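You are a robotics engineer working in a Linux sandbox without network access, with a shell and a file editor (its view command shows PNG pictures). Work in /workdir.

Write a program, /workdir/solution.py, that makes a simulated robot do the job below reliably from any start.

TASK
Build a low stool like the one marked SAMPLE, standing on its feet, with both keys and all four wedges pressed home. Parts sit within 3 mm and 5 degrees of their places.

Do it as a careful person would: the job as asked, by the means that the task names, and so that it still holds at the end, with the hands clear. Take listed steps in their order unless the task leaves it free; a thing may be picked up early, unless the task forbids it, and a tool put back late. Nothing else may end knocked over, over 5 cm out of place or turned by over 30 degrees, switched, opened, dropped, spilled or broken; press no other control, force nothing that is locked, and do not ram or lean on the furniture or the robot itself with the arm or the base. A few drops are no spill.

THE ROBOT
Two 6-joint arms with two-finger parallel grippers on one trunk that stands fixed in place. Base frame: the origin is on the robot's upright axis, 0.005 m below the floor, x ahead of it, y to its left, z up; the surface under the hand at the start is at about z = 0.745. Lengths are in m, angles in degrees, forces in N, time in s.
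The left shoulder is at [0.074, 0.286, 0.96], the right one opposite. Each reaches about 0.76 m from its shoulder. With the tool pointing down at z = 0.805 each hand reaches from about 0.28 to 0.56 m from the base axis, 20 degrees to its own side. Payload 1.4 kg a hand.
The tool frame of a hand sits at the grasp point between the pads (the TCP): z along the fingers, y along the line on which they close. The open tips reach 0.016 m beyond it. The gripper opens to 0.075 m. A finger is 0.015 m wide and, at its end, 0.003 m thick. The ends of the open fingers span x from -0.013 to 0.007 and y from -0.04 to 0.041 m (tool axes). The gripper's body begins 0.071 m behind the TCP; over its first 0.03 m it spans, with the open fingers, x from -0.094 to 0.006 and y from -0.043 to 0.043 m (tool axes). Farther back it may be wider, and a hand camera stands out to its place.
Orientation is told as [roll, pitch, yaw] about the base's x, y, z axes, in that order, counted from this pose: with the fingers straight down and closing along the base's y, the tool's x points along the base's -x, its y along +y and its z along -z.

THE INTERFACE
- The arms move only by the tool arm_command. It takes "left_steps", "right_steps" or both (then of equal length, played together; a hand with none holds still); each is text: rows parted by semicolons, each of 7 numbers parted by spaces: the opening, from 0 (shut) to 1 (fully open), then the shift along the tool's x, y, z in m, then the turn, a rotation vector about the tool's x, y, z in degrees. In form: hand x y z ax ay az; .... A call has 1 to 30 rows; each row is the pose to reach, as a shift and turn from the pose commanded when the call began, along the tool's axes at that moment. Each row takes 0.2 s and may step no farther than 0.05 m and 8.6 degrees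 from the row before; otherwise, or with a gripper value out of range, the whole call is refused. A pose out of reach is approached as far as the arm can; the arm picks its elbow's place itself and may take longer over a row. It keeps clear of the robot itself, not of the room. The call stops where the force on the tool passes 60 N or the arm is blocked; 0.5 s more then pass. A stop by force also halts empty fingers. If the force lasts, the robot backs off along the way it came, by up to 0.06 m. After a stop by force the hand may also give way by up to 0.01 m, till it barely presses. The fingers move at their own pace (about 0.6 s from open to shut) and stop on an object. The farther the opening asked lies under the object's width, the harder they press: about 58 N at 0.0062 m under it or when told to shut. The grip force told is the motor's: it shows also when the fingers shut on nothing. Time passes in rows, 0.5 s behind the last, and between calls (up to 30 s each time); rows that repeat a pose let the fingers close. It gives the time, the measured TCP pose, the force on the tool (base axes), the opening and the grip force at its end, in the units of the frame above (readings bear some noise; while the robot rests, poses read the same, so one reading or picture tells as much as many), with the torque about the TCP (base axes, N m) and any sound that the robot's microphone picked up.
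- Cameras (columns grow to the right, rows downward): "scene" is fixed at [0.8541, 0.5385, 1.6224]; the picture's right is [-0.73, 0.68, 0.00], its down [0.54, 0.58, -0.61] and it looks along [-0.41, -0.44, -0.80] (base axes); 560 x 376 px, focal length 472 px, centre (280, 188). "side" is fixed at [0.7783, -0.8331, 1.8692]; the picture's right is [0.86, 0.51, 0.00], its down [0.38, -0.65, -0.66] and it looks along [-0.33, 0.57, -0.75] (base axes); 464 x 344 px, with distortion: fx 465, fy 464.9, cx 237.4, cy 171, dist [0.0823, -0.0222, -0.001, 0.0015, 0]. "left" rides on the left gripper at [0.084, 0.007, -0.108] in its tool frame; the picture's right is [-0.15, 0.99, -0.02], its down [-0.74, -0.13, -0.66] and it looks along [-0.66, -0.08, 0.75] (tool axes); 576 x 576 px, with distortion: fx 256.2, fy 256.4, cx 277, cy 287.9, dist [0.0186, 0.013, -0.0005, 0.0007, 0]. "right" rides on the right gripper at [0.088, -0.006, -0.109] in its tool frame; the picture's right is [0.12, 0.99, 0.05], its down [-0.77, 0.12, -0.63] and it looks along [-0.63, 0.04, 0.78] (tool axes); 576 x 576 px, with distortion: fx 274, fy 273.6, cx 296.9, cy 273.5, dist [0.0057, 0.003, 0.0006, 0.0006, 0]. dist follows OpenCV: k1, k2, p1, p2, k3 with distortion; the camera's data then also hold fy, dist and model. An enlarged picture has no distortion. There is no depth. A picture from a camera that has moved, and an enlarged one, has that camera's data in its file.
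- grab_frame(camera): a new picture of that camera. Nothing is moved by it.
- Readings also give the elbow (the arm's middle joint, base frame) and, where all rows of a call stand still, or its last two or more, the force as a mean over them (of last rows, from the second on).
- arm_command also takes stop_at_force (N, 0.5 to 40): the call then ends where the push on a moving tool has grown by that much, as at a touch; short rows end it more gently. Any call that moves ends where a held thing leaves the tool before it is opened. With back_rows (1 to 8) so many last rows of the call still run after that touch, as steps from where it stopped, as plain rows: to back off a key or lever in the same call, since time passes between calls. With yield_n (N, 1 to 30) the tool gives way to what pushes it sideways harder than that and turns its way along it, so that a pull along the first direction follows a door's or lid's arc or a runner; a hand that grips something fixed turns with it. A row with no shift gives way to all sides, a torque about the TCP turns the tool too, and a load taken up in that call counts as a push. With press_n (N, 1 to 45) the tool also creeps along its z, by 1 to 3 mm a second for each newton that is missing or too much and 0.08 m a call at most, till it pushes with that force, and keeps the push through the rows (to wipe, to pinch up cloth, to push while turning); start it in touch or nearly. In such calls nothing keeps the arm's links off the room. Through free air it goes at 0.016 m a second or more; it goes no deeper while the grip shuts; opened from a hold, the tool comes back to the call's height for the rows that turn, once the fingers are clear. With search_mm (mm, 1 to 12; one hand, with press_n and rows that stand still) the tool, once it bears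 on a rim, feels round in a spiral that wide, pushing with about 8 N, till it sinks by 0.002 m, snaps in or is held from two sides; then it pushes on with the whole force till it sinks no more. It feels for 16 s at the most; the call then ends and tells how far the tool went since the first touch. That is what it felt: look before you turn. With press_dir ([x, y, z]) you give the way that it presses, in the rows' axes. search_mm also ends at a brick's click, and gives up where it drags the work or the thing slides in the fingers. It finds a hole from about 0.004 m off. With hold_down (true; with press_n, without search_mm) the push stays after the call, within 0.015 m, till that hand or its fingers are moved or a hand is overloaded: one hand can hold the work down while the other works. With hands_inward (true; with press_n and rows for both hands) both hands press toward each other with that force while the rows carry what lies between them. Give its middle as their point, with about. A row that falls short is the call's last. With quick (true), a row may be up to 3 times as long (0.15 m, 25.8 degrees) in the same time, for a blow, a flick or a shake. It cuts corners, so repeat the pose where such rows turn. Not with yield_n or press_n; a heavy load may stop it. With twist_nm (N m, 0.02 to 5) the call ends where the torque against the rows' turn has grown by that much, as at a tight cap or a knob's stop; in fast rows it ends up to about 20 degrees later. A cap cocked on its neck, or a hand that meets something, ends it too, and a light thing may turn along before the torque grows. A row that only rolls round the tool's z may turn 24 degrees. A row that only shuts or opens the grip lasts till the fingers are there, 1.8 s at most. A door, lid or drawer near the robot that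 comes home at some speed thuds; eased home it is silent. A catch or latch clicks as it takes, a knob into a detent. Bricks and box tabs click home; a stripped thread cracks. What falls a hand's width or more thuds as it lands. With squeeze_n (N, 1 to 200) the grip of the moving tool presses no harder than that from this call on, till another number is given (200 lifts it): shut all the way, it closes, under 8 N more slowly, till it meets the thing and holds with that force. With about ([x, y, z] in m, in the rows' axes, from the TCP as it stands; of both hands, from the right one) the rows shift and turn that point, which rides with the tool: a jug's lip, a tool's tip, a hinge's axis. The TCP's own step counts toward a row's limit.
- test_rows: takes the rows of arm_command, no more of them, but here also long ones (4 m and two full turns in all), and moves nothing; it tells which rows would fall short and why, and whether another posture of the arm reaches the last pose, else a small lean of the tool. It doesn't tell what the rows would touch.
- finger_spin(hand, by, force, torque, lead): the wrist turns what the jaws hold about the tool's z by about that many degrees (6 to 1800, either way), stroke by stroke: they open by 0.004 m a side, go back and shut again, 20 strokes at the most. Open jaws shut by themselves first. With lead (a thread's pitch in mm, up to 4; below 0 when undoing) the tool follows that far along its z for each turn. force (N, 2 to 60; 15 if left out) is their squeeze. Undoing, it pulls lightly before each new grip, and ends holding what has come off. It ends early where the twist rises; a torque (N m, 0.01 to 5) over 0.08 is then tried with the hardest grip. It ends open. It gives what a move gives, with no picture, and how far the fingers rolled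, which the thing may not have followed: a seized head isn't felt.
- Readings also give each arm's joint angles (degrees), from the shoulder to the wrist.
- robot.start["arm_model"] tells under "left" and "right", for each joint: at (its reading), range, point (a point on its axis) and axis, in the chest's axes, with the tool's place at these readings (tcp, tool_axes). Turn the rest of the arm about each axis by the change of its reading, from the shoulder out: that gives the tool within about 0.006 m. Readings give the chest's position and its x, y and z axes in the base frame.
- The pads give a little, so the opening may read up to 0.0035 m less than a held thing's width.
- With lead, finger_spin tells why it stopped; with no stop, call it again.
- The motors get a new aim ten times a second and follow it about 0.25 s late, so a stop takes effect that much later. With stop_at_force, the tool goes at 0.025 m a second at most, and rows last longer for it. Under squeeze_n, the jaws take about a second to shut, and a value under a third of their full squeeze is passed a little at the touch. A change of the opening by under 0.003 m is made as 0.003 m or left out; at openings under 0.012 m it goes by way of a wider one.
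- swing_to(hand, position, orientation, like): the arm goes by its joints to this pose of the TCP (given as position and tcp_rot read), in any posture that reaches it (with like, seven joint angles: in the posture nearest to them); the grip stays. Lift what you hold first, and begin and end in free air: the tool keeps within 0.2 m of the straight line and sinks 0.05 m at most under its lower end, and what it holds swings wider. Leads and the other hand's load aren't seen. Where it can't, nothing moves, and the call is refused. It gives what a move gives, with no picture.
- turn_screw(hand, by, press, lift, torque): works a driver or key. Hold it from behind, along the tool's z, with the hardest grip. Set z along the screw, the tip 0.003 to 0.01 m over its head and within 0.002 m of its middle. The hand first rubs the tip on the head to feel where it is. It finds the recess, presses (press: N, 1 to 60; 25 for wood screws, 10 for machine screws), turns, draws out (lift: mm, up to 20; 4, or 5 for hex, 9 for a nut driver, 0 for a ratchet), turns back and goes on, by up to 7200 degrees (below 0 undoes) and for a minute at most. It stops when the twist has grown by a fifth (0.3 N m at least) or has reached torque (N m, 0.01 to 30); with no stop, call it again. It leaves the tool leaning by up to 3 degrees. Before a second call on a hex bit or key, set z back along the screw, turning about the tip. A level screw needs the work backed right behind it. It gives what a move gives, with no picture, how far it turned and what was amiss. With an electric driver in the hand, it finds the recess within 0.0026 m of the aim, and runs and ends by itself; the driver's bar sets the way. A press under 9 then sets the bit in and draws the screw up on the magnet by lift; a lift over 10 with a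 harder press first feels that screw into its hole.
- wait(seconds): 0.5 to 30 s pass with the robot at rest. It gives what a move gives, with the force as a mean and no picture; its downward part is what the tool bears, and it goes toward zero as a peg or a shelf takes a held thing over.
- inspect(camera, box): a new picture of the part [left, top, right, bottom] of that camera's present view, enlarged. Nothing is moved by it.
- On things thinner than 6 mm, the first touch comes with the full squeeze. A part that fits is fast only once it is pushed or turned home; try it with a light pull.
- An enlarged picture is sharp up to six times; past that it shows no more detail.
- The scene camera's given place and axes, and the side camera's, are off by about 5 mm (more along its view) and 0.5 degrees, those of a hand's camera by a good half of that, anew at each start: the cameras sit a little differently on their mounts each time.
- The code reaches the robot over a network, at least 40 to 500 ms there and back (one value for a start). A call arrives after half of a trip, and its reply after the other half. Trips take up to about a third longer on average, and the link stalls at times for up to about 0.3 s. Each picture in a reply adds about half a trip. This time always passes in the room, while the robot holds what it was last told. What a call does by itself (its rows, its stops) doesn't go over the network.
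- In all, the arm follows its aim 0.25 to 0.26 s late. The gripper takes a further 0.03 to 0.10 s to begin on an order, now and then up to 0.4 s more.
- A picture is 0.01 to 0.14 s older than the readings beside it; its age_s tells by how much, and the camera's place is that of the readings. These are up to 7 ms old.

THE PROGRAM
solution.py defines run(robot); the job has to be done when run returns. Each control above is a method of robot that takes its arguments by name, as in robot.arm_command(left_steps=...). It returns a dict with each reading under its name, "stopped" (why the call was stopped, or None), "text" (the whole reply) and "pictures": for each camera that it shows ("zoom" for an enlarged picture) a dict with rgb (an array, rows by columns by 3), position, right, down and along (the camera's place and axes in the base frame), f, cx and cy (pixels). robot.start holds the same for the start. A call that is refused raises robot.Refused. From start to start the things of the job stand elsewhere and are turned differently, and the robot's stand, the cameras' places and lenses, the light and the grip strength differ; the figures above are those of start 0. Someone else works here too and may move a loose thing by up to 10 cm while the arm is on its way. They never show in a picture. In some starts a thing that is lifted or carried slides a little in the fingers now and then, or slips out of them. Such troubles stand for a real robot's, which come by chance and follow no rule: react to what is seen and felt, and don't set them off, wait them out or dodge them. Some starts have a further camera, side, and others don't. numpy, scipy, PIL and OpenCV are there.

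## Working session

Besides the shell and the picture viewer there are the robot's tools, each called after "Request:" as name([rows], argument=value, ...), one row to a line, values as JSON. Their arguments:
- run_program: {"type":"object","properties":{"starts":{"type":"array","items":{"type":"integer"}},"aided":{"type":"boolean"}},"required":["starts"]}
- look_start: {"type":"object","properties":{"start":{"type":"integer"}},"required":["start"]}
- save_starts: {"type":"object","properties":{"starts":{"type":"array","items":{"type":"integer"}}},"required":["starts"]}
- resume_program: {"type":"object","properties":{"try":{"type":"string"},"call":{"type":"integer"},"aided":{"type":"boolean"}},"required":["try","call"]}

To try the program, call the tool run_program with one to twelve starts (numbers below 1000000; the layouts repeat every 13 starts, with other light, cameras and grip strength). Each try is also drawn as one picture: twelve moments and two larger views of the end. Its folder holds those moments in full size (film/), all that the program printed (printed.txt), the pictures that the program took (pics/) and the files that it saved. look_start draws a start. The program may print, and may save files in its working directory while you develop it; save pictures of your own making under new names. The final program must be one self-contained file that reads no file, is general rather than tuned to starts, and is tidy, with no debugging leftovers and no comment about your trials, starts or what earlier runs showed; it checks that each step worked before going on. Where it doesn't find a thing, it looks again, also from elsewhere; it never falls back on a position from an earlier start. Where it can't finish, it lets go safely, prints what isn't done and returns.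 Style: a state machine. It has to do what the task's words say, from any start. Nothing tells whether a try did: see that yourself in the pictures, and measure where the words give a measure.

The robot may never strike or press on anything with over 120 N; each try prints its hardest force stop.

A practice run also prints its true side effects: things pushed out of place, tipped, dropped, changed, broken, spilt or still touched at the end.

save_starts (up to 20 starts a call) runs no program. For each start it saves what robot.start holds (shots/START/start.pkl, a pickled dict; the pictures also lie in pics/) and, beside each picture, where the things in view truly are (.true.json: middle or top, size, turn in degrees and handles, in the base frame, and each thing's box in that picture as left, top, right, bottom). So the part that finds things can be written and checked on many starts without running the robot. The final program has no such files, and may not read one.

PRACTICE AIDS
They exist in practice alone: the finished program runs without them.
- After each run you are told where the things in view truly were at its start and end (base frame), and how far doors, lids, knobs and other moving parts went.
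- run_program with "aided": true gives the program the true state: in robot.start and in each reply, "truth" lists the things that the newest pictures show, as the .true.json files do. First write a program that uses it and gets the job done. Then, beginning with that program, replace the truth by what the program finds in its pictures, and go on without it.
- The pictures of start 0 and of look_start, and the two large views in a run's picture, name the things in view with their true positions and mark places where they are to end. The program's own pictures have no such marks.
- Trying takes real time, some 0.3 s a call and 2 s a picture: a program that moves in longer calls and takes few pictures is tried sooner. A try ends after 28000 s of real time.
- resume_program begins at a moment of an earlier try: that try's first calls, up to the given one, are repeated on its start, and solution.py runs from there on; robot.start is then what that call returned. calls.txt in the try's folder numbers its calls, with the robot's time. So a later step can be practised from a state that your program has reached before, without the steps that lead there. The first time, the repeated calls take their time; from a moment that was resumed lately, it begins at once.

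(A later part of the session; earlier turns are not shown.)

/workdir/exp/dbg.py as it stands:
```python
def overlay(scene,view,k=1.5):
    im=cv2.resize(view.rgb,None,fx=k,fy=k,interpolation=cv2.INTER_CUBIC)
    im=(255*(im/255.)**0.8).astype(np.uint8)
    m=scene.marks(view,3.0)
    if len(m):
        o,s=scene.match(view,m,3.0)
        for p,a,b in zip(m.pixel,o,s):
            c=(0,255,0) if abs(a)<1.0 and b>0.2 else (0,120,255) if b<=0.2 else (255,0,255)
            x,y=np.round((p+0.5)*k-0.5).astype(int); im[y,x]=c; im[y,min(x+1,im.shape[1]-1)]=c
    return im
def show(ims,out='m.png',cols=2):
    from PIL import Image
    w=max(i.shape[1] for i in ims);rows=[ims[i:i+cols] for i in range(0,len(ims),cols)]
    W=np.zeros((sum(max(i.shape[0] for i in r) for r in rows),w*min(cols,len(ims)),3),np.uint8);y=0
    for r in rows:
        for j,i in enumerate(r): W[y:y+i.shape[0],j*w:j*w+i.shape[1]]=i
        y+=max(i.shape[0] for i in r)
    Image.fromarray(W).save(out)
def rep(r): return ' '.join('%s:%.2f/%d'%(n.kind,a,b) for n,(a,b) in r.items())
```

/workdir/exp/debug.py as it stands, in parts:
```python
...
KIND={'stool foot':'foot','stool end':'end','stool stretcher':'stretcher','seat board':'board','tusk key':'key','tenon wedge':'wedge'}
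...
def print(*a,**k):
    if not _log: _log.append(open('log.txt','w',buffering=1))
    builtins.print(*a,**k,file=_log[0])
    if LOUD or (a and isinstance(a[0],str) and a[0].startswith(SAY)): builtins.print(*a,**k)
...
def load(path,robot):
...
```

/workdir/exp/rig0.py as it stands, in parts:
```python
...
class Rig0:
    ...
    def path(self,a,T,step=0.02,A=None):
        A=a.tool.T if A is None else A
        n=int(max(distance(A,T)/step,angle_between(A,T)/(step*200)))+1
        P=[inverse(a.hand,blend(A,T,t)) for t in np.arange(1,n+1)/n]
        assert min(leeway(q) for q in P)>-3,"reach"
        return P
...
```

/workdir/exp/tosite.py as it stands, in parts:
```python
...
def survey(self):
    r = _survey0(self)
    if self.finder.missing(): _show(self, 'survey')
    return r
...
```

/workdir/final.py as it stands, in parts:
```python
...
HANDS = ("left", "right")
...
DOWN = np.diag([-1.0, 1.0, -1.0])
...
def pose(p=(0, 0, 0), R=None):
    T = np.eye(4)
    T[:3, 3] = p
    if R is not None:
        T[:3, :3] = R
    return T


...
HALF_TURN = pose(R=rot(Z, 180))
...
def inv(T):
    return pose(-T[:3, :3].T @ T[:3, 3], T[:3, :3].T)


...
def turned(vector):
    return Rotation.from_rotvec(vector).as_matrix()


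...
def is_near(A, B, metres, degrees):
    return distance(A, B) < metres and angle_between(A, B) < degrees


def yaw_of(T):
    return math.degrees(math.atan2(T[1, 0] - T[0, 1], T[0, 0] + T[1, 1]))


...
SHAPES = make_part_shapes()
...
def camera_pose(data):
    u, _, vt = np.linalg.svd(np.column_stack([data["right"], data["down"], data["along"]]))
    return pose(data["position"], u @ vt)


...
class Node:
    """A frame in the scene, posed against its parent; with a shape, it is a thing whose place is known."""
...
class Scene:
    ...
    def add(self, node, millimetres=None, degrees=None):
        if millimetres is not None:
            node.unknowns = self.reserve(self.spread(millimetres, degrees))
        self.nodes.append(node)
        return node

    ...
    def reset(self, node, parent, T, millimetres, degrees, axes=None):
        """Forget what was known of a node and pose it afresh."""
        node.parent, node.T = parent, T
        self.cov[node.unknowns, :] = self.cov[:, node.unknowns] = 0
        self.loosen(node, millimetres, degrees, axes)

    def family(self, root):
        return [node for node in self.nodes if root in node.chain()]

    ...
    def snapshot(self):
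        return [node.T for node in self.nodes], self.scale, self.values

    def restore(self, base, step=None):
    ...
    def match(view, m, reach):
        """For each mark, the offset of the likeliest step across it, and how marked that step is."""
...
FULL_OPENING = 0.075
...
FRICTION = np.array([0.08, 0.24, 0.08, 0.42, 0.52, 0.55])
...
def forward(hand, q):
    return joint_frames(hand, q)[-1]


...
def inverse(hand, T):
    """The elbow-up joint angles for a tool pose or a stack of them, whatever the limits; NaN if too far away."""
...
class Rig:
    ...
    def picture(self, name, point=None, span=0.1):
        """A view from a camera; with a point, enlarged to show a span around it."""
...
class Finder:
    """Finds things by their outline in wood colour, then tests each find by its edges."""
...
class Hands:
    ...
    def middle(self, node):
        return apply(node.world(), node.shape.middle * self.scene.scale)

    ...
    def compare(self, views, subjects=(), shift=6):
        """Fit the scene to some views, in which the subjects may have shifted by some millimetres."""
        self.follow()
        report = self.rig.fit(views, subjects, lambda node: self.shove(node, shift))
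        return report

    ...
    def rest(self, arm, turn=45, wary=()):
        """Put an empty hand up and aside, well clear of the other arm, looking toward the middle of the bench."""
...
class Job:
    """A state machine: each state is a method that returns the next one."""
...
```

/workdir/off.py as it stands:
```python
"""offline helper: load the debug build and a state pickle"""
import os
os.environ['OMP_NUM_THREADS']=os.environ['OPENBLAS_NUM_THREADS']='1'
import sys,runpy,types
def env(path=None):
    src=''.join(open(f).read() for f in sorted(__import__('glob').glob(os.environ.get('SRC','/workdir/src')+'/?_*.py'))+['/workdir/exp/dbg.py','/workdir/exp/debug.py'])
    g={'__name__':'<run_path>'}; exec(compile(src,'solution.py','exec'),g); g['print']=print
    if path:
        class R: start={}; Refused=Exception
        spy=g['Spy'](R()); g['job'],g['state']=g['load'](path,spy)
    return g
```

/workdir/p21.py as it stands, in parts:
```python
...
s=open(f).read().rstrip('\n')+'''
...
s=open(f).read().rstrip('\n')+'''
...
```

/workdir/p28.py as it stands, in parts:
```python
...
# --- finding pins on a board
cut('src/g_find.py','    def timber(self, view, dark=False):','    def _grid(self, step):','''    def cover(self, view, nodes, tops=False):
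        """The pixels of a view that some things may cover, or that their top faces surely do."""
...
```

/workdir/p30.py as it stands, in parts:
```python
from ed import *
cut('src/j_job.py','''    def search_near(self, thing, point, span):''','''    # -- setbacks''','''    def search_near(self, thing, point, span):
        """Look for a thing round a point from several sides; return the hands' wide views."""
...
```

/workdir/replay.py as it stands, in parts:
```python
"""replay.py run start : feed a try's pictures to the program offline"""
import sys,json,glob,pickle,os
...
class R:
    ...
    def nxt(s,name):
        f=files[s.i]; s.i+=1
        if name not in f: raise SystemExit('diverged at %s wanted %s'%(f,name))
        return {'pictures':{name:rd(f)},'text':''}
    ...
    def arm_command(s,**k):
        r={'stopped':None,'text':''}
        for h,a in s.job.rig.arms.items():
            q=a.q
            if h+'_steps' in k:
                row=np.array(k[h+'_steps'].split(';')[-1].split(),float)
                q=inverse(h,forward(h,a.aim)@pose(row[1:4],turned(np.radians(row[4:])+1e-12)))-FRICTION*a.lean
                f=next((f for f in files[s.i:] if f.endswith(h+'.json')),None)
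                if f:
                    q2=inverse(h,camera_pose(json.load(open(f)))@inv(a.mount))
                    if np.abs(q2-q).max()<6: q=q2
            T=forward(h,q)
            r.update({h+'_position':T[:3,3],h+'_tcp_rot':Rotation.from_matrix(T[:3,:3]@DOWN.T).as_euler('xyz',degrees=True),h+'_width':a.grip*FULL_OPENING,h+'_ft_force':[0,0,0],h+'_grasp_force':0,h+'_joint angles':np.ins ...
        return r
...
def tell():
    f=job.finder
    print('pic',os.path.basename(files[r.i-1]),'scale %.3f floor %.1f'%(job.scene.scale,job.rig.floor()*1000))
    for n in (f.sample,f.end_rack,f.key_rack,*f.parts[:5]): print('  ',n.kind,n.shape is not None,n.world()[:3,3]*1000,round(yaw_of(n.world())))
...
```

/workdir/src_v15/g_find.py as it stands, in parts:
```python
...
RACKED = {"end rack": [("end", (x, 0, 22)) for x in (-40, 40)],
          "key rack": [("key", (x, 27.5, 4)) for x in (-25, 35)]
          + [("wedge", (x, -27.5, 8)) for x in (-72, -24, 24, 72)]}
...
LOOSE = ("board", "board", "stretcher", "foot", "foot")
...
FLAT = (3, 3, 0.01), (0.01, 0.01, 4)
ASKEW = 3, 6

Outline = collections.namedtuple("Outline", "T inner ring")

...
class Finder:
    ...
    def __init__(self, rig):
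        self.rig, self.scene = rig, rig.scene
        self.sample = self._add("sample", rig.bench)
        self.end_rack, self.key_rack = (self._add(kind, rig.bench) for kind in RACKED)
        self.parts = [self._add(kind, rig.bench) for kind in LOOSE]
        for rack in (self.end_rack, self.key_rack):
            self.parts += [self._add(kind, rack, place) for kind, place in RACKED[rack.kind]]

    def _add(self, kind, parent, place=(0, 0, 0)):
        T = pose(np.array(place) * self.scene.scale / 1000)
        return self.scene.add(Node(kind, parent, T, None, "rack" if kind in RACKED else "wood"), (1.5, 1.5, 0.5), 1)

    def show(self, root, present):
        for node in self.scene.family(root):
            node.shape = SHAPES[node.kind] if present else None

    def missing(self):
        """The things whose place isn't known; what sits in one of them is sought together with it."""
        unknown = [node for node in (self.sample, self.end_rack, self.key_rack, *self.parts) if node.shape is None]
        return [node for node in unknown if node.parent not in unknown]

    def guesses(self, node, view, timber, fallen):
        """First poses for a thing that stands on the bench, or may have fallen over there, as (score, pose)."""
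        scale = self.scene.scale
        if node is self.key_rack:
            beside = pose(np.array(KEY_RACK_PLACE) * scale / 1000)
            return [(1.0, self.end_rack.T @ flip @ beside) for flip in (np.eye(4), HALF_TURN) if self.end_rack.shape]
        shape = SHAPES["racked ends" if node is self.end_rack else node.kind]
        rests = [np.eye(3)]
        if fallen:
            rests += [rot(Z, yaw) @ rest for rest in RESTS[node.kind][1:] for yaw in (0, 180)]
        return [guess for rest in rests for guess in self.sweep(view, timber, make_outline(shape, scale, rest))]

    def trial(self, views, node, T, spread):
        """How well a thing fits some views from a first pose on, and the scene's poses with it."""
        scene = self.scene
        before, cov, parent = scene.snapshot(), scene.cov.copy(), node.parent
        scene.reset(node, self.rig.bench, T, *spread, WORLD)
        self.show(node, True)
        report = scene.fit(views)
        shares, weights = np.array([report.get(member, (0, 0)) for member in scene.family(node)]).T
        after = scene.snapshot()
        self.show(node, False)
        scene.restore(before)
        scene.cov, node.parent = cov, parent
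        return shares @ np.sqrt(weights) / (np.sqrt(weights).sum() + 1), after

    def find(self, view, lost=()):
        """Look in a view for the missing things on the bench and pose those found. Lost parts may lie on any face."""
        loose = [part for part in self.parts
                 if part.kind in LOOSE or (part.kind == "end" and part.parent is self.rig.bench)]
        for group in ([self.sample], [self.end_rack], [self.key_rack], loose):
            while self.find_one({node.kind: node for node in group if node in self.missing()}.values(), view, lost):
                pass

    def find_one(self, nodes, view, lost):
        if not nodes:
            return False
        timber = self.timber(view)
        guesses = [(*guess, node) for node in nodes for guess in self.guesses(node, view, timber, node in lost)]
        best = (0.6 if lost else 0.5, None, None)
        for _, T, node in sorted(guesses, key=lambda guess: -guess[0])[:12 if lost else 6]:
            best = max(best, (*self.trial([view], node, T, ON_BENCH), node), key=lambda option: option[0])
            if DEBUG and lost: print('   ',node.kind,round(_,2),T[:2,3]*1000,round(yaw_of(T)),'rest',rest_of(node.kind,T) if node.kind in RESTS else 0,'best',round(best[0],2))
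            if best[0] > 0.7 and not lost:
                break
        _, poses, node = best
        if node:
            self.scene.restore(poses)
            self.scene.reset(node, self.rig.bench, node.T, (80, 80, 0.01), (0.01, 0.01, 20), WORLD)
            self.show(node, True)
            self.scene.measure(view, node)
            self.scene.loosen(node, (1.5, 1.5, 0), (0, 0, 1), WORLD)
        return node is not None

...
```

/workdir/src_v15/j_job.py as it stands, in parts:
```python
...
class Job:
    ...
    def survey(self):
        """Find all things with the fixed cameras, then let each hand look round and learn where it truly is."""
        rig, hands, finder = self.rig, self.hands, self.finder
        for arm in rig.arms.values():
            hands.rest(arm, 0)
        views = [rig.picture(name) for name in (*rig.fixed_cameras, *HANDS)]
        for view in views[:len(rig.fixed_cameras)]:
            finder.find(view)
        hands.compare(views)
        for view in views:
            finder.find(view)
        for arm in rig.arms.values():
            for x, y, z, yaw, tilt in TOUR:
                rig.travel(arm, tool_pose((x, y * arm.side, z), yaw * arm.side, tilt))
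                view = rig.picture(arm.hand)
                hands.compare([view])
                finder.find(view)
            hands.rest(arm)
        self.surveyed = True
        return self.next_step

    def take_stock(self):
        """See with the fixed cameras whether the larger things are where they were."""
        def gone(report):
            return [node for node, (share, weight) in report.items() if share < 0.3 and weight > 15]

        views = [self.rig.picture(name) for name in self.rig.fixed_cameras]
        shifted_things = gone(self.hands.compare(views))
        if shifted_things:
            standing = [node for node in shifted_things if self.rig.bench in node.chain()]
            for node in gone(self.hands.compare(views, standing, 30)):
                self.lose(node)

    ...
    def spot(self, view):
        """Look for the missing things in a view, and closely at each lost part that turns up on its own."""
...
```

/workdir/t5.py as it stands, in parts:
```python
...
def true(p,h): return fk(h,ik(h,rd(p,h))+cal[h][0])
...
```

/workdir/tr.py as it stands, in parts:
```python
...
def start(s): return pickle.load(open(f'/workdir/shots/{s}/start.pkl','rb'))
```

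```bash
cd /workdir && ls -d runs/*/ | sed 's/runs\///;s/\///' | awk -F_start '$1>=60' | tr '\n' ' '; df -h /workdir | tail -1; ls shots/130 shots/130/pics; python3 -c "
import json;d=json.load(open('shots/130/pics/000_scene.true.json'));print(str(d)[:900])"
```

```text
060_start56 061_start56 062_start56 063_start56 064_start56 065_start37 066_start3 067_start6 068_start8 069_start59 069_start60 070_start8 071_start61 071_start62 071_start63 071_start64 071_start65 071_start66 071_start67 071_start68 071_start69 071_start70 071_start71 071_start72 073_start62 074_start62 074_start67 074_start73 074_start74 074_start75 074_start76 075_start74 076_start74 077_start56 078_start67 079_start56 080_start67 081_start56 082_start67 083_start8 084_start77 084_start78 084_start79 084_start80 084_start81 084_start82 084_start83 084_start84 084_start85 084_start86 084_start87 084_start88 085_start55 086_start55 087_start55 088_start56 089_start67 090_start74 091_start8 092_start100 092_start89 092_start90 092_start91 092_start92 092_start93 092_start94 092_start95 092_start96 092_start97 092_start98 092_start99 093_start98 094_start8 095_start200 095_start201 095_start202 095_start203 095_start204 095_start205 095_start206 095_start207 095_start208 095_start209 095_start210 095_start211 096_start204 097_start203 098_start206 099_start208 100_start208 101_start206 102_start203 103_start101 103_start102 103_start103 103_start104 103_start105 103_start106 103_start107 103_start108 103_start109 103_start110 103_start111 103_start112 104_start113 104_start114 104_start115 104_start116 104_start117 104_start118 104_start119 104_start120 104_start121 104_start122 104_start123 104_start124 105_start121 106_start121 107_start121 108_start121 109_start125 109_start126 109_start127 109_start128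 109_start129 109_start130 109_start131 109_start132 109_start133 109_start134 109_start135 109_start136 110_start130 x /dev/vda        252G   39G   43G  48% /
shots/130:
pics
start.pkl

shots/130/pics:
000_left.json
000_left.png
000_left.true.json
000_right.json
000_right.png
000_right.true.json
000_scene.json
000_scene.png
000_scene.true.json
000_side.json
000_side.png
000_side.true.json
{'time_s': 0.0, 'things': [{'name': 'stool stretcher', 'centre': [0.498, -0.254, 0.767], 'size': [0.279, 0.024, 0.043], 'yaw': 179.0, 'tilt': 0, 'foot_top_z': [0.745, 0.788], 'box': [266, 244, 349, 284]}, {'name': 'stool end', 'centre': [0.473, -0.36, 0.822], 'size': [0.02, 0.124, 0.146], 'yaw': -96.0, 'tilt': 0, 'foot_top_z': [0.749, 0.895], 'box': [267, 254, 307, 298]}, {'name': 'stool foot', 'centre': [0.365, 0.092, 0.757], 'size': [0.042, 0.162, 0.024], 'yaw': -158.0, 'tilt': 0, 'foot_top_z': [0.745, 0.769], 'box': [303, 166, 315, 200]}, {'name': 'seat board', 'centre': [0.44, -0.083, 0.754], 'size': [0.277, 0.055, 0.018], 'yaw': 40.0, 'tilt': 0, 'foot_top_z': [0.745, 0.763], 'box': [269, 206, 351, 238]}, {'name': 'tusk key', 'centre': [0.34, -0.376, 0.78], 'size': [0.017, 0.01, 0.063], 'yaw': -96.0, 'tilt': 0, 'foot_top_z': [0.749, 0.812], 'box': [242, 265, 248, 278]}, {'name': 'sto
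```

Request:
save_starts(starts=[121,122,123,124,125,126,128,129,131,132,133,134,135,136,95,96,97,98,99,100])

```text
shots/121: start.pkl, pics/000_scene.true.json, pics/000_right.true.json, pics/000_left.true.json, pics/000_side.true.json
shots/122: start.pkl, pics/000_scene.true.json, pics/000_right.true.json, pics/000_left.true.json, pics/000_side.true.json
shots/123: start.pkl, pics/000_scene.true.json, pics/000_right.true.json, pics/000_left.true.json, pics/000_side.true.json
shots/124: start.pkl, pics/000_scene.true.json, pics/000_right.true.json, pics/000_left.true.json, pics/000_side.true.json
shots/125: start.pkl, pics/000_scene.true.json, pics/000_right.true.json, pics/000_left.true.json, pics/000_side.true.json
shots/126: start.pkl, pics/000_scene.true.json, pics/000_right.true.json, pics/000_left.true.json, pics/000_side.true.json
shots/128: start.pkl, pics/000_scene.true.json, pics/000_right.true.json, pics/000_left.true.json, pics/000_side.true.json
shots/129: start.pkl, pics/000_scene.true.json, pics/000_right.true.json, pics/000_left.true.json, pics/000_side.true.json
shots/131: start.pkl, pics/000_scene.true.json, pics/000_right.true.json, pics/000_left.true.json, pics/000_side.true.json
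shots/132: start.pkl, pics/000_scene.true.json, pics/000_right.true.json, pics/000_left.true.json, pics/000_side.true.json
shots/133: start.pkl, pics/000_scene.true.json, pics/000_right.true.json, pics/000_left.true.json, pics/000_side.true.json
shots/134: start.pkl, pics/000_scene.true.json, pics/000_right.true.json, pics/000_left.true.json, pics/000_side.true.json
shots/135: start.pkl, pics/000_scene.true.json, pics/000_right.true.json, pics/000_left.true.json, pics/000_side.true.json
shots/136: start.pkl, pics/000_scene.true.json, pics/000_right.true.json, pics/000_left.true.json, pics/000_side.true.json
shots/95: start.pkl, pics/000_scene.true.json, pics/000_right.true.json, pics/000_left.true.json, pics/000_side.true.json
shots/96: start.pkl, pics/000_scene.true.json, pics/000_right.true.json, pics/000_left.true.json, pics/000_side.true.json
shots/97: start.pkl, pics/000_scene.true.json, pics/000_right.true.json, pics/000_left.true.json, pics/000_side.true.json
shots/98: start.pkl, pics/000_scene.true.json, pics/000_right.true.json, pics/000_left.true.json, pics/000_side.true.json
shots/99: start.pkl, pics/000_scene.true.json, pics/000_right.true.json, pics/000_left.true.json, pics/000_side.true.json
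shots/100: start.pkl, pics/000_scene.true.json, pics/000_right.true.json, pics/000_left.true.json, pics/000_side.true.json
```

Request:
save_starts(starts=[75,76,77,78,79,80,81,82,83,84,85,86,87,88,89,90,91,92,93,94])

```text
shots/75: start.pkl, pics/000_scene.true.json, pics/000_right.true.json, pics/000_left.true.json, pics/000_side.true.json
shots/76: start.pkl, pics/000_scene.true.json, pics/000_right.true.json, pics/000_left.true.json, pics/000_side.true.json
shots/77: start.pkl, pics/000_scene.true.json, pics/000_right.true.json, pics/000_left.true.json, pics/000_side.true.json
shots/78: start.pkl, pics/000_scene.true.json, pics/000_right.true.json, pics/000_left.true.json, pics/000_side.true.json
shots/79: start.pkl, pics/000_scene.true.json, pics/000_right.true.json, pics/000_left.true.json, pics/000_side.true.json
shots/80: start.pkl, pics/000_scene.true.json, pics/000_right.true.json, pics/000_left.true.json, pics/000_side.true.json
shots/81: start.pkl, pics/000_scene.true.json, pics/000_right.true.json, pics/000_left.true.json, pics/000_side.true.json
shots/82: start.pkl, pics/000_scene.true.json, pics/000_right.true.json, pics/000_left.true.json, pics/000_side.true.json
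shots/83: start.pkl, pics/000_scene.true.json, pics/000_right.true.json, pics/000_left.true.json, pics/000_side.true.json
shots/84: start.pkl, pics/000_scene.true.json, pics/000_right.true.json, pics/000_left.true.json, pics/000_side.true.json
shots/85: start.pkl, pics/000_scene.true.json, pics/000_right.true.json, pics/000_left.true.json, pics/000_side.true.json
shots/86: start.pkl, pics/000_scene.true.json, pics/000_right.true.json, pics/000_left.true.json, pics/000_side.true.json
shots/87: start.pkl, pics/000_scene.true.json, pics/000_right.true.json, pics/000_left.true.json, pics/000_side.true.json
shots/88: start.pkl, pics/000_scene.true.json, pics/000_right.true.json, pics/000_left.true.json, pics/000_side.true.json
shots/89: start.pkl, pics/000_scene.true.json, pics/000_right.true.json, pics/000_left.true.json, pics/000_side.true.json
shots/90: start.pkl, pics/000_scene.true.json, pics/000_right.true.json, pics/000_left.true.json, pics/000_side.true.json
shots/91: start.pkl, pics/000_scene.true.json, pics/000_right.true.json, pics/000_left.true.json, pics/000_side.true.json
shots/92: start.pkl, pics/000_scene.true.json, pics/000_right.true.json, pics/000_left.true.json, pics/000_side.true.json
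shots/93: start.pkl, pics/000_scene.true.json, pics/000_right.true.json, pics/000_left.true.json, pics/000_side.true.json
shots/94: start.pkl, pics/000_scene.true.json, pics/000_right.true.json, pics/000_left.true.json, pics/000_side.true.json
```

```bash
cd /workdir && cat > rsurvey.py <<'EOF'
"""rsurvey.py runs...: replay the survey of some tries; print errors against the truth and agreement per thing"""
import sys,json,glob,pickle,os,builtins,time as _time
import off; g=off.env(); globals().update(g); print=builtins.print
import cv2,numpy as np
NOISE=float(os.environ.get('NOISE',0)); SEED=int(os.environ.get('SEED',0)); NOSIDE=int(os.environ.get('NOSIDE',0)); V=int(os.environ.get('V',0))
rng=np.random.default_rng(SEED)
def rd(f):
    d=json.load(open(f)); d['rgb']=cv2.imread(f[:-4]+'png')[...,::-1].copy()
    if NOISE: d['rgb']=np.clip(d['rgb']+rng.normal(0,NOISE,d['rgb'].shape),0,255).astype(np.uint8)
    return d
class R:
    Refused=Exception
    def __init__(s,run):
        s.n=run.split('start')[1]; s.start=pickle.load(open(f'/workdir/shots/{s.n}/start.pkl','rb')); s.i=0
        files=sorted(glob.glob(f'/workdir/runs/{run}/pics/*.json'),key=lambda f:int(os.path.basename(f).split('_')[0]))
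        files=[f for f in files if 'true' not in f and not (NOSIDE and 'side' in f)]
        if NOSIDE: s.start['pictures'].pop('side',None)
        s.files=[f for f in files if not os.path.basename(f).startswith('000')]
    def nxt(s,name):
        f=s.files[s.i]; s.i+=1
        if name not in f: raise SystemExit('diverged at %s wanted %s'%(f,name))
        return {'pictures':{name:rd(f)},'text':''}
    def grab_frame(s,camera): return s.nxt(camera)
    def inspect(s,camera,box): return s.nxt('zoom')
    def arm_command(s,**k):
        r={'stopped':None,'text':''}
        for h,a in s.job.rig.arms.items():
            q=a.q
            if h+'_steps' in k:
                row=np.array(k[h+'_steps'].split(';')[-1].split(),float)
                q=inverse(h,forward(h,a.aim)@pose(row[1:4],turned(np.radians(row[4:])+1e-12)))-FRICTION*a.lean
                f=next((f for f in s.files[s.i:] if f.endswith(h+'.json')),None)
                if f:
                    q2=inverse(h,camera_pose(json.load(open(f)))@inv(a.mount))
                    if np.abs(q2-q).max()<12: q=q2
            T=forward(h,q)
            r.update({h+'_position':T[:3,3],h+'_tcp_rot':Rotation.from_matrix(T[:3,:3]@DOWN.T).as_euler('xyz',degrees=True),h+'_width':a.grip*FULL_OPENING,h+'_ft_force':[0,0,0],h+'_grasp_force':0,h+'_joint angles':np.insert(q,2,0)})
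        return r
def truth(n):
    out={}
    for f in glob.glob(f'/workdir/shots/{n}/pics/*.true.json'):
        for t in json.load(open(f))['things']: out[t['name'],tuple(t.get('centre',()))]=t
    return list(out.values())
class D:
    def __gt__(s,o): return False
    def moved(s,*a): pass
    def looked(s,hands,views,report,subjects):
        s.reports.append(report)
        if V: print('  look',views[0].camera.kind,rep(report))
def one(run):
    r=R(run); job=r.job=Job(r); d=g['DEBUG']=D(); d.reports=[]; t0=_time.time()
    job.survey(); f=job.finder; tr=truth(r.n); out=[]; bad=[]
    for root in (f.sample,f.end_rack,f.key_rack,*f.parts[:5]):
        fam=job.scene.family(root); per=[]
        for rp in d.reports:
            a=np.array([rp[m] for m in fam if m in rp]).reshape(-1,2)
            if a[:,1].sum()>10: per.append((a[:,0]@a[:,1]/a[:,1].sum(),a[:,1].sum()))
        per=np.array(per).reshape(-1,2)
        out.append('%s %.2f(%.2f)'%(root.kind[:3],per[:,0]@per[:,1]/max(per[:,1].sum(),1),per[per[:,1]>40,0].min(initial=1)))
    for p in f.parts:
        if p.shape is None: bad.append(p.kind+':missing'); continue
        c=job.hands.middle(p); e=min(np.linalg.norm((t['centre']-c)[:2]) for t in tr if KIND.get(t['name'])==p.kind)
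        if e>0.012: bad.append('%s:%.0f'%(p.kind,e*1000))
    if f.sample.shape is None: bad.append('sample:missing')
    print(run,'%.0fs'%(_time.time()-t0),' '.join(out),'BAD '+' '.join(bad) if bad else '',flush=True)
    return job
if __name__!='x' and len(sys.argv)>1:
    if V:
        _t=Finder.trial
        def trial(s,views,node,T,spread):
            o=_t(s,views,node,T,spread); E=o[1][0][s.scene.nodes.index(node)]
            print('    trial',node.kind,views[0].camera.kind,T[:2,3]*1000,round(yaw_of(T)),'%.2f'%o[0],E[:2,3]*1000,round(yaw_of(E)),'scale %.3f'%o[1][1])
            return o
        Finder.trial=trial
    for run in sys.argv[1:]:
        try: one(run)
        except (SystemExit,Setback) as e: print(run,'FAIL',e)
EOF
ls -d runs/{074,084,092,103,104,109}_* runs/110_* | sed 's/runs\///' | grep -v "start\(62\|67\|73\|74\)$" > survey_runs.txt; wc -l survey_runs.txt
(sed -n '1~2p' survey_runs.txt | xargs python3 rsurvey.py > /tmp/sa.txt 2>&1 &) ; sed -n '2~2p' survey_runs.txt | xargs python3 rsurvey.py > /tmp/sb.txt 2>&1; sleep 15; sort /tmp/sa.txt /tmp/sb.txt | sed 's/_start/ /; s/sam //; s/ boa//g; s/ str//; s/ foo//g; s/0\././g' | cut -c1-200
```

```text
63 survey_runs.txt
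074 75 6s .86(.83) end .91(.88) key .94(.91) .95(.83) .98(.97) .95(.95) .93(.93) .93(.84) 
074 76 6s .92(.86) end .93(.92) key .95(.91) .94(.81) .96(.89) .98(.96) .96(.95) .94(.87) 
084 77 6s .90(.88) end .91(.85) key .94(.91) .95(.86) .98(.96) .97(.97) .91(.88) .94(.90) 
084 78 8s .91(.88) end .92(.87) key .95(.93) .98(.97) .97(.84) .94(.90) .96(.92) .97(.91) 
084 79 5s .88(.85) end .93(.92) key .96(.92) .93(.78) .96(.91) .95(.91) .93(.93) .95(.87) 
084 80 5s .84(.83) end .90(.83) key .94(.88) .95(.94) .93(.86) .96(.92) .94(.94) .95(.93) 
084 81 5s .86(.82) end .92(.89) key .96(.92) .96(.88) .98(.97) .97(.95) .93(.87) .96(.90) 
084 82 11s .88(.85) end .91(.84) key .95(.89) .98(.94) .94(.86) .96(.91) .88(.92) .86(.79) 
084 83 6s .87(.67) end .90(.88) key .93(.89) .94(.85) .93(.84) .97(.96) .94(.85) .93(.93) 
084 84 5s .89(.82) end .89(.79) key .95(.91) .96(.93) .93(.77) .95(.91) .97(.93) .91(.88) 
084 85 8s .88(.84) end .91(.92) key .92(.85) .93(.79) .93(.89) .93(.68) .95(.73) .91(.84) 
084 86 6s .90(.86) end .92(.91) key .95(.95) .91(.79) .93(.92) .95(.87) .88(.77) .95(.96) 
084 87 5s .89(.88) end .93(.89) key .96(.94) .95(.89) .96(.92) .76(.69) .92(.85) .93(.91) 
084 88 6s .88(.86) end .91(.85) key .93(.86) .95(.77) .94(.84) .96(.94) .92(.89) .93(.85) 
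092 100 6s .91(.89) end .90(.84) key .95(.88) .92(.86) .95(.87) .96(.94) .89(.85) .92(.92) 
092 89 5s .90(.89) end .95(.94) key .97(.95) .94(.82) .91(.67) .96(.90) .93(.85) .94(.88) 
092 90 7s .90(.87) end .92(.89) key .96(.91) .98(.97) .92(.68) .96(.92) .88(.89) .91(.82) 
092 91 6s .88(.74) end .92(.92) key .95(.93) .92(.72) .97(.96) .94(.87) .96(.91) .95(.86) 
092 92 5s .85(.73) end .93(.87) key .94(.92) .93(.76) .96(.92) .91(.74) .92(.79) .93(.93) 
092 93 5s .88(.87) end .92(.90) key .94(.91) .94(.90) .96(.89) .98(.97) .95(.91) .94(.94) 
092 94 5s .85(.82) end .90(.87) key .96(.95) .95(.86) .98(.96) .97(.94) .96(.92) .93(.88) 
092 95 7s .88(.84) end .92(.87) key .96(.93) .98(.98) .92(.84) .96(.94) .88(.70) .88(.89) 
092 96 5s .87(.83) end .92(.91) key .93(.86) .91(.79) .90(.83) .97(.95) .90(.79) .88(.87) 
092 97 6s .88(.79) end .69(.53) key .95(.94) .95(.88) .93(.73) .96(.93) .97(.96) .90(.83) 
092 98 6s .89(.85) end .93(.94) key .96(.94) .91(.79) .92(.78) .95(.87) .91(.83) .93(.67) 
092 99 7s .93(.88) end .92(.87) key .96(.93) .91(.82) .91(.85) .96(.92) .88(.76) .95(.97) 
103 101 5s .88(.84) end .90(.84) key .92(.84) .96(.95) .95(.92) .95(.93) .91(.78) .91(.89) 
103 102 6s .89(.87) end .91(.90) key .95(.93) .95(.88) .95(.87) .97(.95) .93(.86) .93(.75) 
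103 103 5s .90(.87) end .92(.88) key .96(.93) .90(.68) .96(.93) .95(.90) .92(.90) .89(.67) 
103 104 6s .89(.73) end .93(.92) key .97(.95) .97(.95) .95(.90) .97(.94) .92(.77) .96(.92) 
103 105 6s .86(.79) end .91(.90) key .96(.95) .95(.86) .94(.78) .94(.91) .94(.94) .91(.77) 
103 106 6s .87(.86) end .93(.91) key .95(.90) .98(.98) .97(.94) .97(.94) .96(.91) .97(.96) 
103 107 6s .87(.85) end .89(.83) key .95(.89) .95(.88) .98(.96) .95(.91) .95(.86) .95(.91) 
103 108 7s .87(.84) end .92(.83) key .95(.90) .98(.96) .96(.93) .97(.97) .94(.95) .90(.82) 
103 109 6s .89(.78) end .92(.90) key .80(.78) .91(.85) .93(.82) .97(.94) .92(.87) .89(.90) 
103 110 5s .88(.82) end .92(.91) key .94(.91) .97(.92) .93(.71) .97(.95) .93(.89) .97(.97) 
103 111 5s .91(.84) end .93(.93) key .96(.95) .94(.82) .96(.85) .98(.94) .92(.84) .96(.96) 
103 112 6s .90(.83) end .92(.88) key .97(.95) .96(.96) .93(.85) .92(.81) .95(.94) .90(.77) 
104 113 5s .89(.86) end .92(.90) key .95(.93) .93(.86) .96(.91) .96(.95) .92(.91) .89(.82) 
104 114 7s .89(.85) end .91(.88) key .95(.90) .97(.94) .97(.94) .95(.92) .92(.95) .92(.86) 
104 115 5s .89(.86) end .93(.91) key .95(.91) .94(.82) .92(.73) .97(.94) .93(.87) .91(.74) 
104 116 6s .90(.86) end .92(.91) key .95(.91) .91(.72) .96(.94) .95(.94) .85(.80) .91(.80) 
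104 117 6s .89(.81) end .92(.88) key .92(.89) .97(.91) .98(.96) .93(.80) .94(.86) .96(.91) 
104 118 5s .87(.77) end .91(.88) key .94(.89) .97(.93) .93(.74) .93(.85) .94(.86) .95(.95) 
104 119 6s .88(.86) end .91(.85) key .93(.90) .94(.90) .92(.80) .97(.94) .96(.94) .93(.92) 
104 120 6s .87(.85) end .91(.88) key .92(.89) .97(.95) .98(.98) .97(.95) .95(.88) .95(.91) 
104 121 6s .88(.84) end .93(.89) key .96(.91) .98(.95) .94(.84) .97(.93) .91(.90) .89(.82) 
104 122 7s .87(.78) end .94(.91) key .95(.92) .92(.78) .93(.85) .98(.96) .92(.90) .92(.85) 
104 123 5s .88(.81) end .93(.92) key .97(.97) .96(.93) .95(.80) .95(.92) .94(.93) .96(.94) 
104 124 11s .88(.83) end .91(.87) key .89(.86) .95(.83) .95(.81) .96(.90) .96(.89) .94(.93) 
109 125 7s .88(.84) end .93(.88) key .95(.93) .89(.77) .93(.88) .96(.91) .90(.79) .97(.95) 
109 126 11s .87(.86) end .92(.81) key .97(.93) .93(.83) .93(.86) .96(.93) .88(.83) .88(.73) 
109 127 7s .90(.87) end .90(.80) key .94(.85) .96(.89) .97(.92) .96(.91) .90(.90) .91(.88) 
109 128 8s .89(.85) end .94(.91) key .95(.92) .95(.87) .96(.88) .98(.97) .93(.85) .94(.83) 
109 129 6s .89(.86) end .94(.88) key .95(.92) .94(.85) .95(.89) .96(.86) .88(.85) .94(.88) 
109 130 15s .90(.84) end .28(.16) key .00(1.00) .97(.82) .98(.95) .93(.89) .96(.91) .95(.86) BAD end:58 end:33 key:missing key:missing wedge:missing wedge:missing wedge:missing wedge:missing
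109 131 7s .86(.82) end .94(.91) key .97(.93) .91(.78) .93(.83) .94(.82) .95(.90) .91(.93) 
109 132 9s .87(.86) end .91(.89) key .93(.89) .97(.95) .96(.91) .97(.94) .96(.95) .97(.93) 
109 133 7s .85(.83) end .88(.82) key .90(.86) .98(.96) .94(.90) .95(.91) .91(.88) .93(.85) 
109 134 6s .89(.85) end .93(.89) key .96(.93) .98(.98) .95(.90) .97(.96) .93(.95) .90(.83) 
109 135 8s .85(.75) end .88(.85) key .93(.91) .95(.75) .92(.87) .97(.96) .87(.86) .91(.81) 
109 136 6s .86(.83) end .91(.90) key .97(.96) .93(.77) .96(.90) .95(.93) .97(.94) .90(.84) 
110 130 12s .90(.79) end .91(.88) key .95(.92) .97(.83) .98(.96) .93(.85) .96(.90) .95(.85) 
```

```bash
cd /workdir && (sed -n '1~2p' survey_runs.txt | V=1 xargs python3 rsurvey.py > /tmp/sa.txt 2>&1 &) ; sed -n '2~2p' survey_runs.txt | V=1 xargs python3 rsurvey.py > /tmp/sb.txt 2>&1; sleep 20; cat > /tmp/an.py <<'EOF'
import re,collections,sys
acc=collections.defaultdict(list); L=[]
for f in ('/tmp/sa.txt','/tmp/sb.txt'):
    for l in open(f):
        m=re.match(r'\s+trial (.+?) (scene|side|left|right) \[.*?\] (-?\d+) ([\d.]+) ',l)
        if m: L.append((m[1],m[2],float(m[4])))
        elif re.match(r'\d\d\d_start',l):
            for k,v,s in L: acc[k].append((s,l.split()[0][9:]+v[:2]))
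            L=[]
for k,v in acc.items():
    v.sort(); print(k,len(v),'n>0.75:',sum(s>.75 for s,_ in v),' '.join('%.2f:%s'%x for x in v if .4<x[0]<=.75))
EOF
python3 /tmp/an.py; grep -h -B40 "^092_start97" /tmp/s[ab].txt | grep -i "end" | cut -c1-170 | tail -12
```

```text
sample 66 n>0.75: 62 0.74:75sc
end rack 96 n>0.75: 61 0.41:109sc 0.42:126si 0.42:130sc 0.43:76sc 0.46:130sc 0.48:130sc 0.49:130sc 0.52:130sc 0.71:97sc
key rack 158 n>0.75: 60 0.41:77sc 0.42:83sc 0.44:127sc 0.68:111sc 0.71:121sc
stretcher 128 n>0.75: 52 0.41:88sc 0.42:130sc 0.43:88sc 0.46:87sc 0.47:98sc 0.48:114sc 0.50:106sc 0.53:87sc 0.56:114sc 0.59:87sc 0.62:114sc 0.62:87sc 0.64:124sc 0.64:124sc 0.64:124sc 0.64:124sc 0.64:124sc 0.64:124sc 0.64:124sc 0.64:124sc 0.64:124sc 0.64:132sc 0.64:132sc 0.64:132sc 0.64:132sc 0.64:132sc 0.64:132sc 0.64:132sc 0.64:132sc 0.64:132sc 0.64:132sc 0.65:82sc 0.65:82sc 0.65:82sc 0.66:107sc 0.66:107sc 0.66:107sc 0.66:107sc 0.66:107sc 0.67:98sc 0.67:98sc 0.67:98sc 0.68:126sc 0.69:85sc 0.69:85sc 0.69:85sc 0.69:85sc 0.69:85sc 0.69:85sc 0.69:85sc 0.69:85sc 0.70:123sc 0.70:126sc 0.70:126sc 0.70:126sc 0.70:126sc 0.70:126sc 0.71:130sc 0.73:120sc
foot 235 n>0.75: 68 0.41:124sc 0.43:117sc 0.43:124sc 0.43:93sc 0.44:78sc 0.45:108sc 0.47:112sc 0.47:122sc 0.49:98sc 0.49:98sc 0.50:116sc 0.50:98sc 0.51:88sc 0.51:88sc 0.51:88sc 0.51:88sc 0.51:88sc 0.51:88sc 0.52:108sc 0.52:130sc 0.52:75sc 0.53:95sc 0.54:127sc 0.55:130sc 0.55:131sc 0.57:117sc 0.57:124sc 0.57:125sc 0.57:75sc 0.57:98sc 0.58:124sc 0.58:124sc 0.58:124sc 0.58:124sc 0.58:125sc 0.58:130sc 0.58:131sc 0.58:135sc 0.58:135sc 0.58:135sc 0.58:135sc 0.58:135sc 0.58:135sc 0.58:75sc 0.59:127sc 0.59:127sc 0.59:127sc 0.59:127sc 0.59:127sc 0.59:130sc 0.59:130sc 0.59:130sc 0.61:106sc 0.61:106sc 0.61:106sc 0.61:106sc 0.61:130sc 0.61:130sc 0.61:130sc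 0.61:130sc 0.61:130sc 0.61:75sc 0.61:75sc 0.61:75sc 0.62:78sc 0.62:78sc 0.63:93sc 0.63:93sc 0.63:93sc 0.63:93sc 0.63:93sc 0.64:119sc 0.64:78sc 0.66:116sc 0.66:119sc 0.66:119sc 0.67:109sc 0.67:109sc 0.67:109sc 0.67:109sc 0.67:112sc 0.67:112sc 0.67:112sc 0.67:116sc 0.67:120sc 0.67:120sc 0.67:120sc 0.67:120sc 0.67:125sc 0.67:132sc 0.68:119sc 0.68:119sc 0.68:122sc 0.68:122sc 0.68:122sc 0.68:122sc 0.68:128sc 0.68:128sc 0.68:128sc 0.68:128sc 0.68:132sc 0.68:132sc 0.68:95sc 0.68:95sc 0.68:95sc 0.68:95sc 0.69:112sc 0.69:126sc 0.69:131sc 0.69:85sc 0.70:126sc 0.70:134sc 0.71:113sc 0.71:116sc 0.71:80sc 0.72:104sc 0.72:134sc 0.72:136sc 0.72:85sc 0.72:86sc 0.73:105sc 0.73:110sc 0.73:121sc 0.73:132sc 0.73:133sc 0.73:89sc 0.73:94sc 0.73:94sc 0.74:107sc 0.74:115sc 0.74:118sc 0.74:122sc 0.74:133sc 0.74:81sc 0.74:82sc 0.74:92sc 0.74:96sc 0.74:99sc 0.75:100sc 0.75:108sc 0.75:112sc 0.75:127sc 0.75:82sc 0.75:86sc 0.75:93sc
board 221 n>0.75: 84 0.41:124sc 0.41:124sc 0.42:126sc 0.43:128sc 0.43:83sc 0.44:100sc 0.44:111sc 0.44:122sc 0.44:136sc 0.46:85sc 0.47:128sc 0.48:96sc 0.48:97sc 0.50:103sc 0.50:131sc 0.52:122sc 0.53:97sc 0.53:97sc 0.54:126sc 0.55:124sc 0.55:124sc 0.55:124sc 0.55:124sc 0.55:124sc 0.55:124sc 0.55:85sc 0.55:97sc 0.55:97sc 0.56:97sc 0.59:96sc 0.59:96sc 0.59:96sc 0.60:96sc 0.60:96sc 0.61:100sc 0.61:100sc 0.61:100sc 0.62:125sc 0.62:96sc 0.63:83sc 0.63:83sc 0.64:131sc 0.64:131sc 0.64:131sc 0.64:131sc 0.65:111sc 0.65:125sc 0.65:125sc 0.65:125sc 0.65:125sc 0.65:125sc 0.65:125sc 0.65:131sc 0.65:75sc 0.65:75sc 0.65:75sc 0.66:104sc 0.66:104sc 0.66:104sc 0.66:104sc 0.66:104sc 0.66:104sc 0.66:111sc 0.66:111sc 0.66:125sc 0.66:83sc 0.66:83sc 0.66:91si 0.66:91si 0.67:124sc 0.67:83sc 0.67:98sc 0.67:98sc 0.68:103sc 0.68:103sc 0.68:127sc 0.68:127sc 0.68:127sc 0.68:83sc 0.69:122sc 0.69:122sc 0.69:122sc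 0.69:122sc 0.69:126sc 0.69:126sc 0.69:126sc 0.69:126sc 0.69:126sc 0.69:126sc 0.69:126sc 0.69:128sc 0.69:136sc 0.69:136sc 0.69:136sc 0.69:136sc 0.69:136sc 0.70:103sc 0.70:122sc 0.70:122sc 0.70:85sc 0.70:85sc 0.70:85sc 0.70:87sc 0.71:113sc 0.71:116sc 0.71:116sc 0.71:117sc 0.72:100sc 0.72:104sc 0.72:127sc 0.72:136sc 0.72:85sc 0.72:97sc 0.73:93sc 0.74:109le 0.74:130sc 0.74:130sc 0.74:130sc 0.74:94sc 0.75:125sc 0.75:130sc 0.75:98sc
  look right sample:0.89/108 end rack:1.00/11 key rack:1.00/42 board:0.98/22 board:0.97/43 stretcher:0.97/49 foot:0.77/13 foot:0.87/6 end:1.00/2 end:0.93/44 key:0.92/19 k
  look right end rack:0.89/23 key rack:0.98/21 board:0.98/44 board:0.98/18 stretcher:0.98/44 foot:0.99/11 foot:0.81/5 end:0.88/70 end:0.85/66 key:1.00/1 key:1.00/6 wedge:
092_start95 8s sam 0.88(0.84) end 0.92(0.87) key 0.96(0.93) boa 0.98(0.98) boa 0.92(0.84) str 0.96(0.94) foo 0.88(0.70) foo 0.88(0.89) 
    trial end rack scene [ 402. -512.] 72 0.71 [ 407.3 -504.7] 77 scale 0.986
  look scene sample:0.90/332 end rack:0.84/26 key rack:0.96/40 board:0.88/217 board:0.92/168 stretcher:0.97/157 foot:0.96/93 foot:0.95/103 end:0.91/111 end:0.65/86 key:0.
  look left sample:0.90/193 end rack:0.60/2 key rack:0.97/9 board:0.97/106 board:0.96/43 stretcher:0.91/36 foot:0.93/22 end:0.68/9 end:0.49/19 key:1.00/2 key:1.00/1 wedge
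  look left sample:0.93/52 end rack:0.74/8 key rack:0.59/3 board:0.92/54 board:0.73/137 stretcher:0.96/49 foot:0.96/14 foot:0.83/74 end:0.00/0 end:0.60/21 key:1.00/4
  look right sample:0.90/76 end rack:0.87/20 key rack:0.79/15 board:0.98/105 board:0.99/65 stretcher:0.97/100 foot:0.96/66 end:0.40/55
  look right sample:0.86/125 end rack:0.90/3 key rack:0.87/9 board:1.00/12 stretcher:0.96/50 foot:0.96/74
  look right sample:0.87/204 end rack:0.74/17 key rack:0.93/22 stretcher:0.93/85 foot:0.98/89 end:0.92/41 end:0.42/49 key:1.00/19 key:1.00/18 wedge:1.00/12 wedge:0.99/13 
  look right sample:0.79/181 end rack:0.82/13 key rack:0.94/27 board:0.98/40 board:1.00/40 stretcher:0.96/100 foot:0.97/70 foot:0.89/25 end:0.33/18 wedge:0.94/6
092_start97 7s sam 0.88(0.79) end 0.69(0.53) key 0.95(0.94) boa 0.95(0.88) boa 0.93(0.73) str 0.96(0.93) foo 0.97(0.96) foo 0.90(0.83) 
```

```bash
cd /workdir && diff -rq src src_v15; cat > /tmp/ed1.py <<'EOF'
def sub(path, old, new):
    s = open(path).read()
    assert s.count(old) == 1, (path, old, s.count(old))
    open(path, 'w').write(s.replace(old, new))
g, j = 'src/g_find.py', 'src/j_job.py'
sub(g, '''        self.parts = [self._add(kind, rig.bench) for kind in LOOSE]
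        for rack in (self.end_rack, self.key_rack):
            self.parts += [self._add(kind, rack, place) for kind, place in RACKED[rack.kind]]

    def _add(self, kind, parent, place=(0, 0, 0)):
        T = pose(np.array(place) * self.scene.scale / 1000)
        return self.scene.add(Node(kind, parent, T, None, "rack" if kind in RACKED else "wood"), (1.5, 1.5, 0.5), 1)

    def show(self, root, present):
        for node in self.scene.family(root):
            node.shape = SHAPES[node.kind] if present else None
''', '''        self.parts = [self._add(kind, rig.bench) for kind in LOOSE]
        for rack in (self.end_rack, self.key_rack):
            self.parts += [self._add(kind, rack) for kind, _ in RACKED[rack.kind]]
            self._stock(rack)
        self.refuted = []

    def _add(self, kind, parent):
        node = Node(kind, parent, np.eye(4), None, "rack" if kind in RACKED else "wood")
        return self.scene.add(node, *IN_RACK)

    def _stock(self, thing):
        """Expect the parts that a thing holds, if any, in their places."""
        for part, (_, place) in zip(self.scene.family(thing)[1:], RACKED.get(thing.kind, ())):
            self.scene.reset(part, thing, pose(np.array(place) * self.scene.scale / 1000), *IN_RACK)

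    def show(self, root, present):
        for node in self.scene.family(root):
            node.shape = SHAPES[node.kind] if present else None

    def doubt(self, report):
        """Before the work begins: take back the finds that a fit's report belies."""
        for thing in [node for node in self.scene.nodes if node.shape and node.parent is self.rig.bench]:
            shares, weights = np.array([report.get(member, (0, 0)) for member in self.scene.family(thing)]).T
            if (0.5 - shares) @ weights > 8:
                if DEBUG: print('!! doubted',thing.kind,'%.2f/%d'%(shares@weights/weights.sum(),weights.sum()))
                self.refuted += [thing.T, thing.T @ HALF_TURN]
                self.show(thing, False)
                self._stock(thing)
''')
sub(g, '''ASKEW = 3, 6
''', '''ASKEW = 3, 6
IN_RACK = (1.5, 1.5, 0.5), 1
''')
sub(g, '''        after = scene.snapshot()
        self.show(node, False)
        scene.restore(before)
        scene.cov, node.parent = cov, parent
        return shares @ np.sqrt(weights) / (np.sqrt(weights).sum() + 1), after
''', '''        after, refuted = scene.snapshot(), any(is_near(node.T, other, 0.02, 15) for other in self.refuted)
        self.show(node, False)
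        scene.restore(before)
        scene.cov, node.parent = cov, parent
        return shares @ np.sqrt(weights) / (np.sqrt(weights).sum() + 1) - 0.1 * refuted, after
''')
sub(g, '''        best = (0.6 if lost else 0.5, None, None)
''', '''        best = (0.6 if lost or any(node.kind in RACKED for node in nodes) else 0.5, None, None)
''')
sub(j, '''            finder.find(view)
        hands.compare(views)
        for view in views:
            finder.find(view)
''', '''            finder.find(view)
        self.review(views)
        for view in views:
            finder.find(view)
''')
sub(j, '''                hands.compare([view])
                finder.find(view)
            hands.rest(arm)
        self.surveyed = True
        return self.next_step
''', '''                self.review([view])
                finder.find(view)
            hands.rest(arm)
        self.surveyed = True
        return self.next_step

    def review(self, views):
        """Fit the scene to some views; till the work is planned, any find may still prove wrong."""
        report = self.hands.compare(views)
        if self.planner is None:
            self.finder.doubt(report)
''')
sub(j, '''        views = [rig.picture(name) for name in (*rig.fixed_cameras, *HANDS)]
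        hands.compare(views)
        for view in views:
            self.spot(view)
''', '''        views = [rig.picture(name) for name in (*rig.fixed_cameras, *HANDS)]
        self.review(views)
        for view in views:
            self.spot(view)
''')
sub(j, '''            self.hands.compare(views)
            self.spot(views[0])
''', '''            self.review(views)
            self.spot(views[0])
''')
EOF
python3 /tmp/ed1.py && V=1 python3 rsurvey.py 109_start130 | grep -v "look\|trial \(foot\|board\|stretcher\)" | cut -c1-160; cat log.txt
```

```text
    trial sample scene [786.  -8.] 173 0.85 [790.7  -7.8] 170 scale 0.986
    trial end rack scene [ 462. -392.] 84 0.38 [ 474.7 -390.1] 85 scale 0.988
    trial end rack scene [ 462. -368.] 0 0.52 [ 461.4 -373.8] -6 scale 0.993
    trial end rack scene [ 462. -344.] 24 0.49 [ 459.1 -341.9] 25 scale 0.983
    trial end rack side [ 462. -380.] 84 0.85 [ 468.7 -394.9] 84 scale 0.987
    trial key rack side [ 631.3 -397.5] 84 0.08 [ 631.3 -397.5] 84 scale 0.986
    trial key rack side [ 306.1 -394.7] -96 0.85 [ 311.1 -396.1] -96 scale 0.982
109_start130 8s sam 0.91(0.84) end 0.92(0.88) key 0.95(0.89) boa 0.97(0.84) boa 0.98(0.95) str 0.93(0.88) foo 0.55(0.45) foo 0.95(0.85) BAD foot:49cat: log.txt: No such file or directory
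```

```bash
cd /workdir && V=1 python3 rsurvey.py 109_start130 > /tmp/o.txt; grep "trial" /tmp/o.txt | cut -c1-100 | awk '!s[$0]++' | head -40; grep look /tmp/o.txt | grep -o "look [a-z]*\|foot:[0-9./]*" | tr '\n' ' '; NOSIDE=1 python3 rsurvey.py 109_start130; cat log.txt
```

```text
    trial sample scene [786.  -8.] 173 0.85 [790.7  -7.8] 170 scale 0.986
    trial end rack scene [ 462. -392.] 84 0.38 [ 474.7 -390.1] 85 scale 0.988
    trial end rack scene [ 462. -368.] 0 0.52 [ 461.4 -373.8] -6 scale 0.993
    trial end rack scene [ 462. -344.] 24 0.49 [ 459.1 -341.9] 25 scale 0.983
    trial foot scene [546. 136.] 170 0.61 [546.6 134.9] 173 scale 0.988
    trial foot scene [366.  88.] 23 0.80 [366.8  88.3] 23 scale 0.986
    trial board scene [438. -80.] 40 0.74 [439.9 -81.8] 40 scale 0.988
    trial foot scene [546. 136.] 170 0.59 [545.6 134.8] 173 scale 0.989
    trial board scene [354. 400.] 79 0.75 [354.5 398.7] 81 scale 0.990
    trial foot scene [546. 136.] 170 0.59 [545.6 135.5] 173 scale 0.990
    trial stretcher scene [537.1  68.1] 84 0.40 [537.9  68.2] 83 scale 0.990
    trial stretcher scene [537.1  91.6] 80 0.43 [538.5  93.1] 82 scale 0.988
    trial foot scene [ 546. -236.] 91 0.35 [ 546. -236.] 91 scale 0.990
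    trial stretcher scene [543.  120.9] 84 0.29 [543.  120.9] 84 scale 0.990
    trial foot scene [534.  52.] 0 0.62 [535.   61.9] -2 scale 0.979
    trial stretcher scene [ 492.2 -260.6] 0 0.71 [ 493.5 -263.9] 0 scale 0.982
    trial end rack side [ 462. -380.] 84 0.85 [ 468.7 -394.9] 84 scale 0.987
    trial key rack side [ 631.3 -397.5] 84 0.08 [ 631.3 -397.5] 84 scale 0.986
    trial key rack side [ 306.1 -394.7] -96 0.85 [ 311.1 -396.1] -96 scale 0.982
look scene foot:0.53/90 foot:0.96/148 look left foot:0.46/42 foot:0.93/93 look left foot:0.47/90 foot:0.85/75 look left foot:0.77/52 look left foot:0.66/75 foot:0.98/56 look left foot:0.52/40 foot:0.99/63 look right foot:0.45/49 foot:0.97/70 look right look right look right foot:0.47/30 foot:0.97/40 look right foot:0.70/9 109_start130 6s sam 0.89(0.84) end 0.92(0.88) key 0.95(0.90) boa 0.97(0.82) boa 0.98(0.95) str 0.93(0.88) foo 0.96(0.93) foo 0.95(0.86) cat: log.txt: No such file or directory
```

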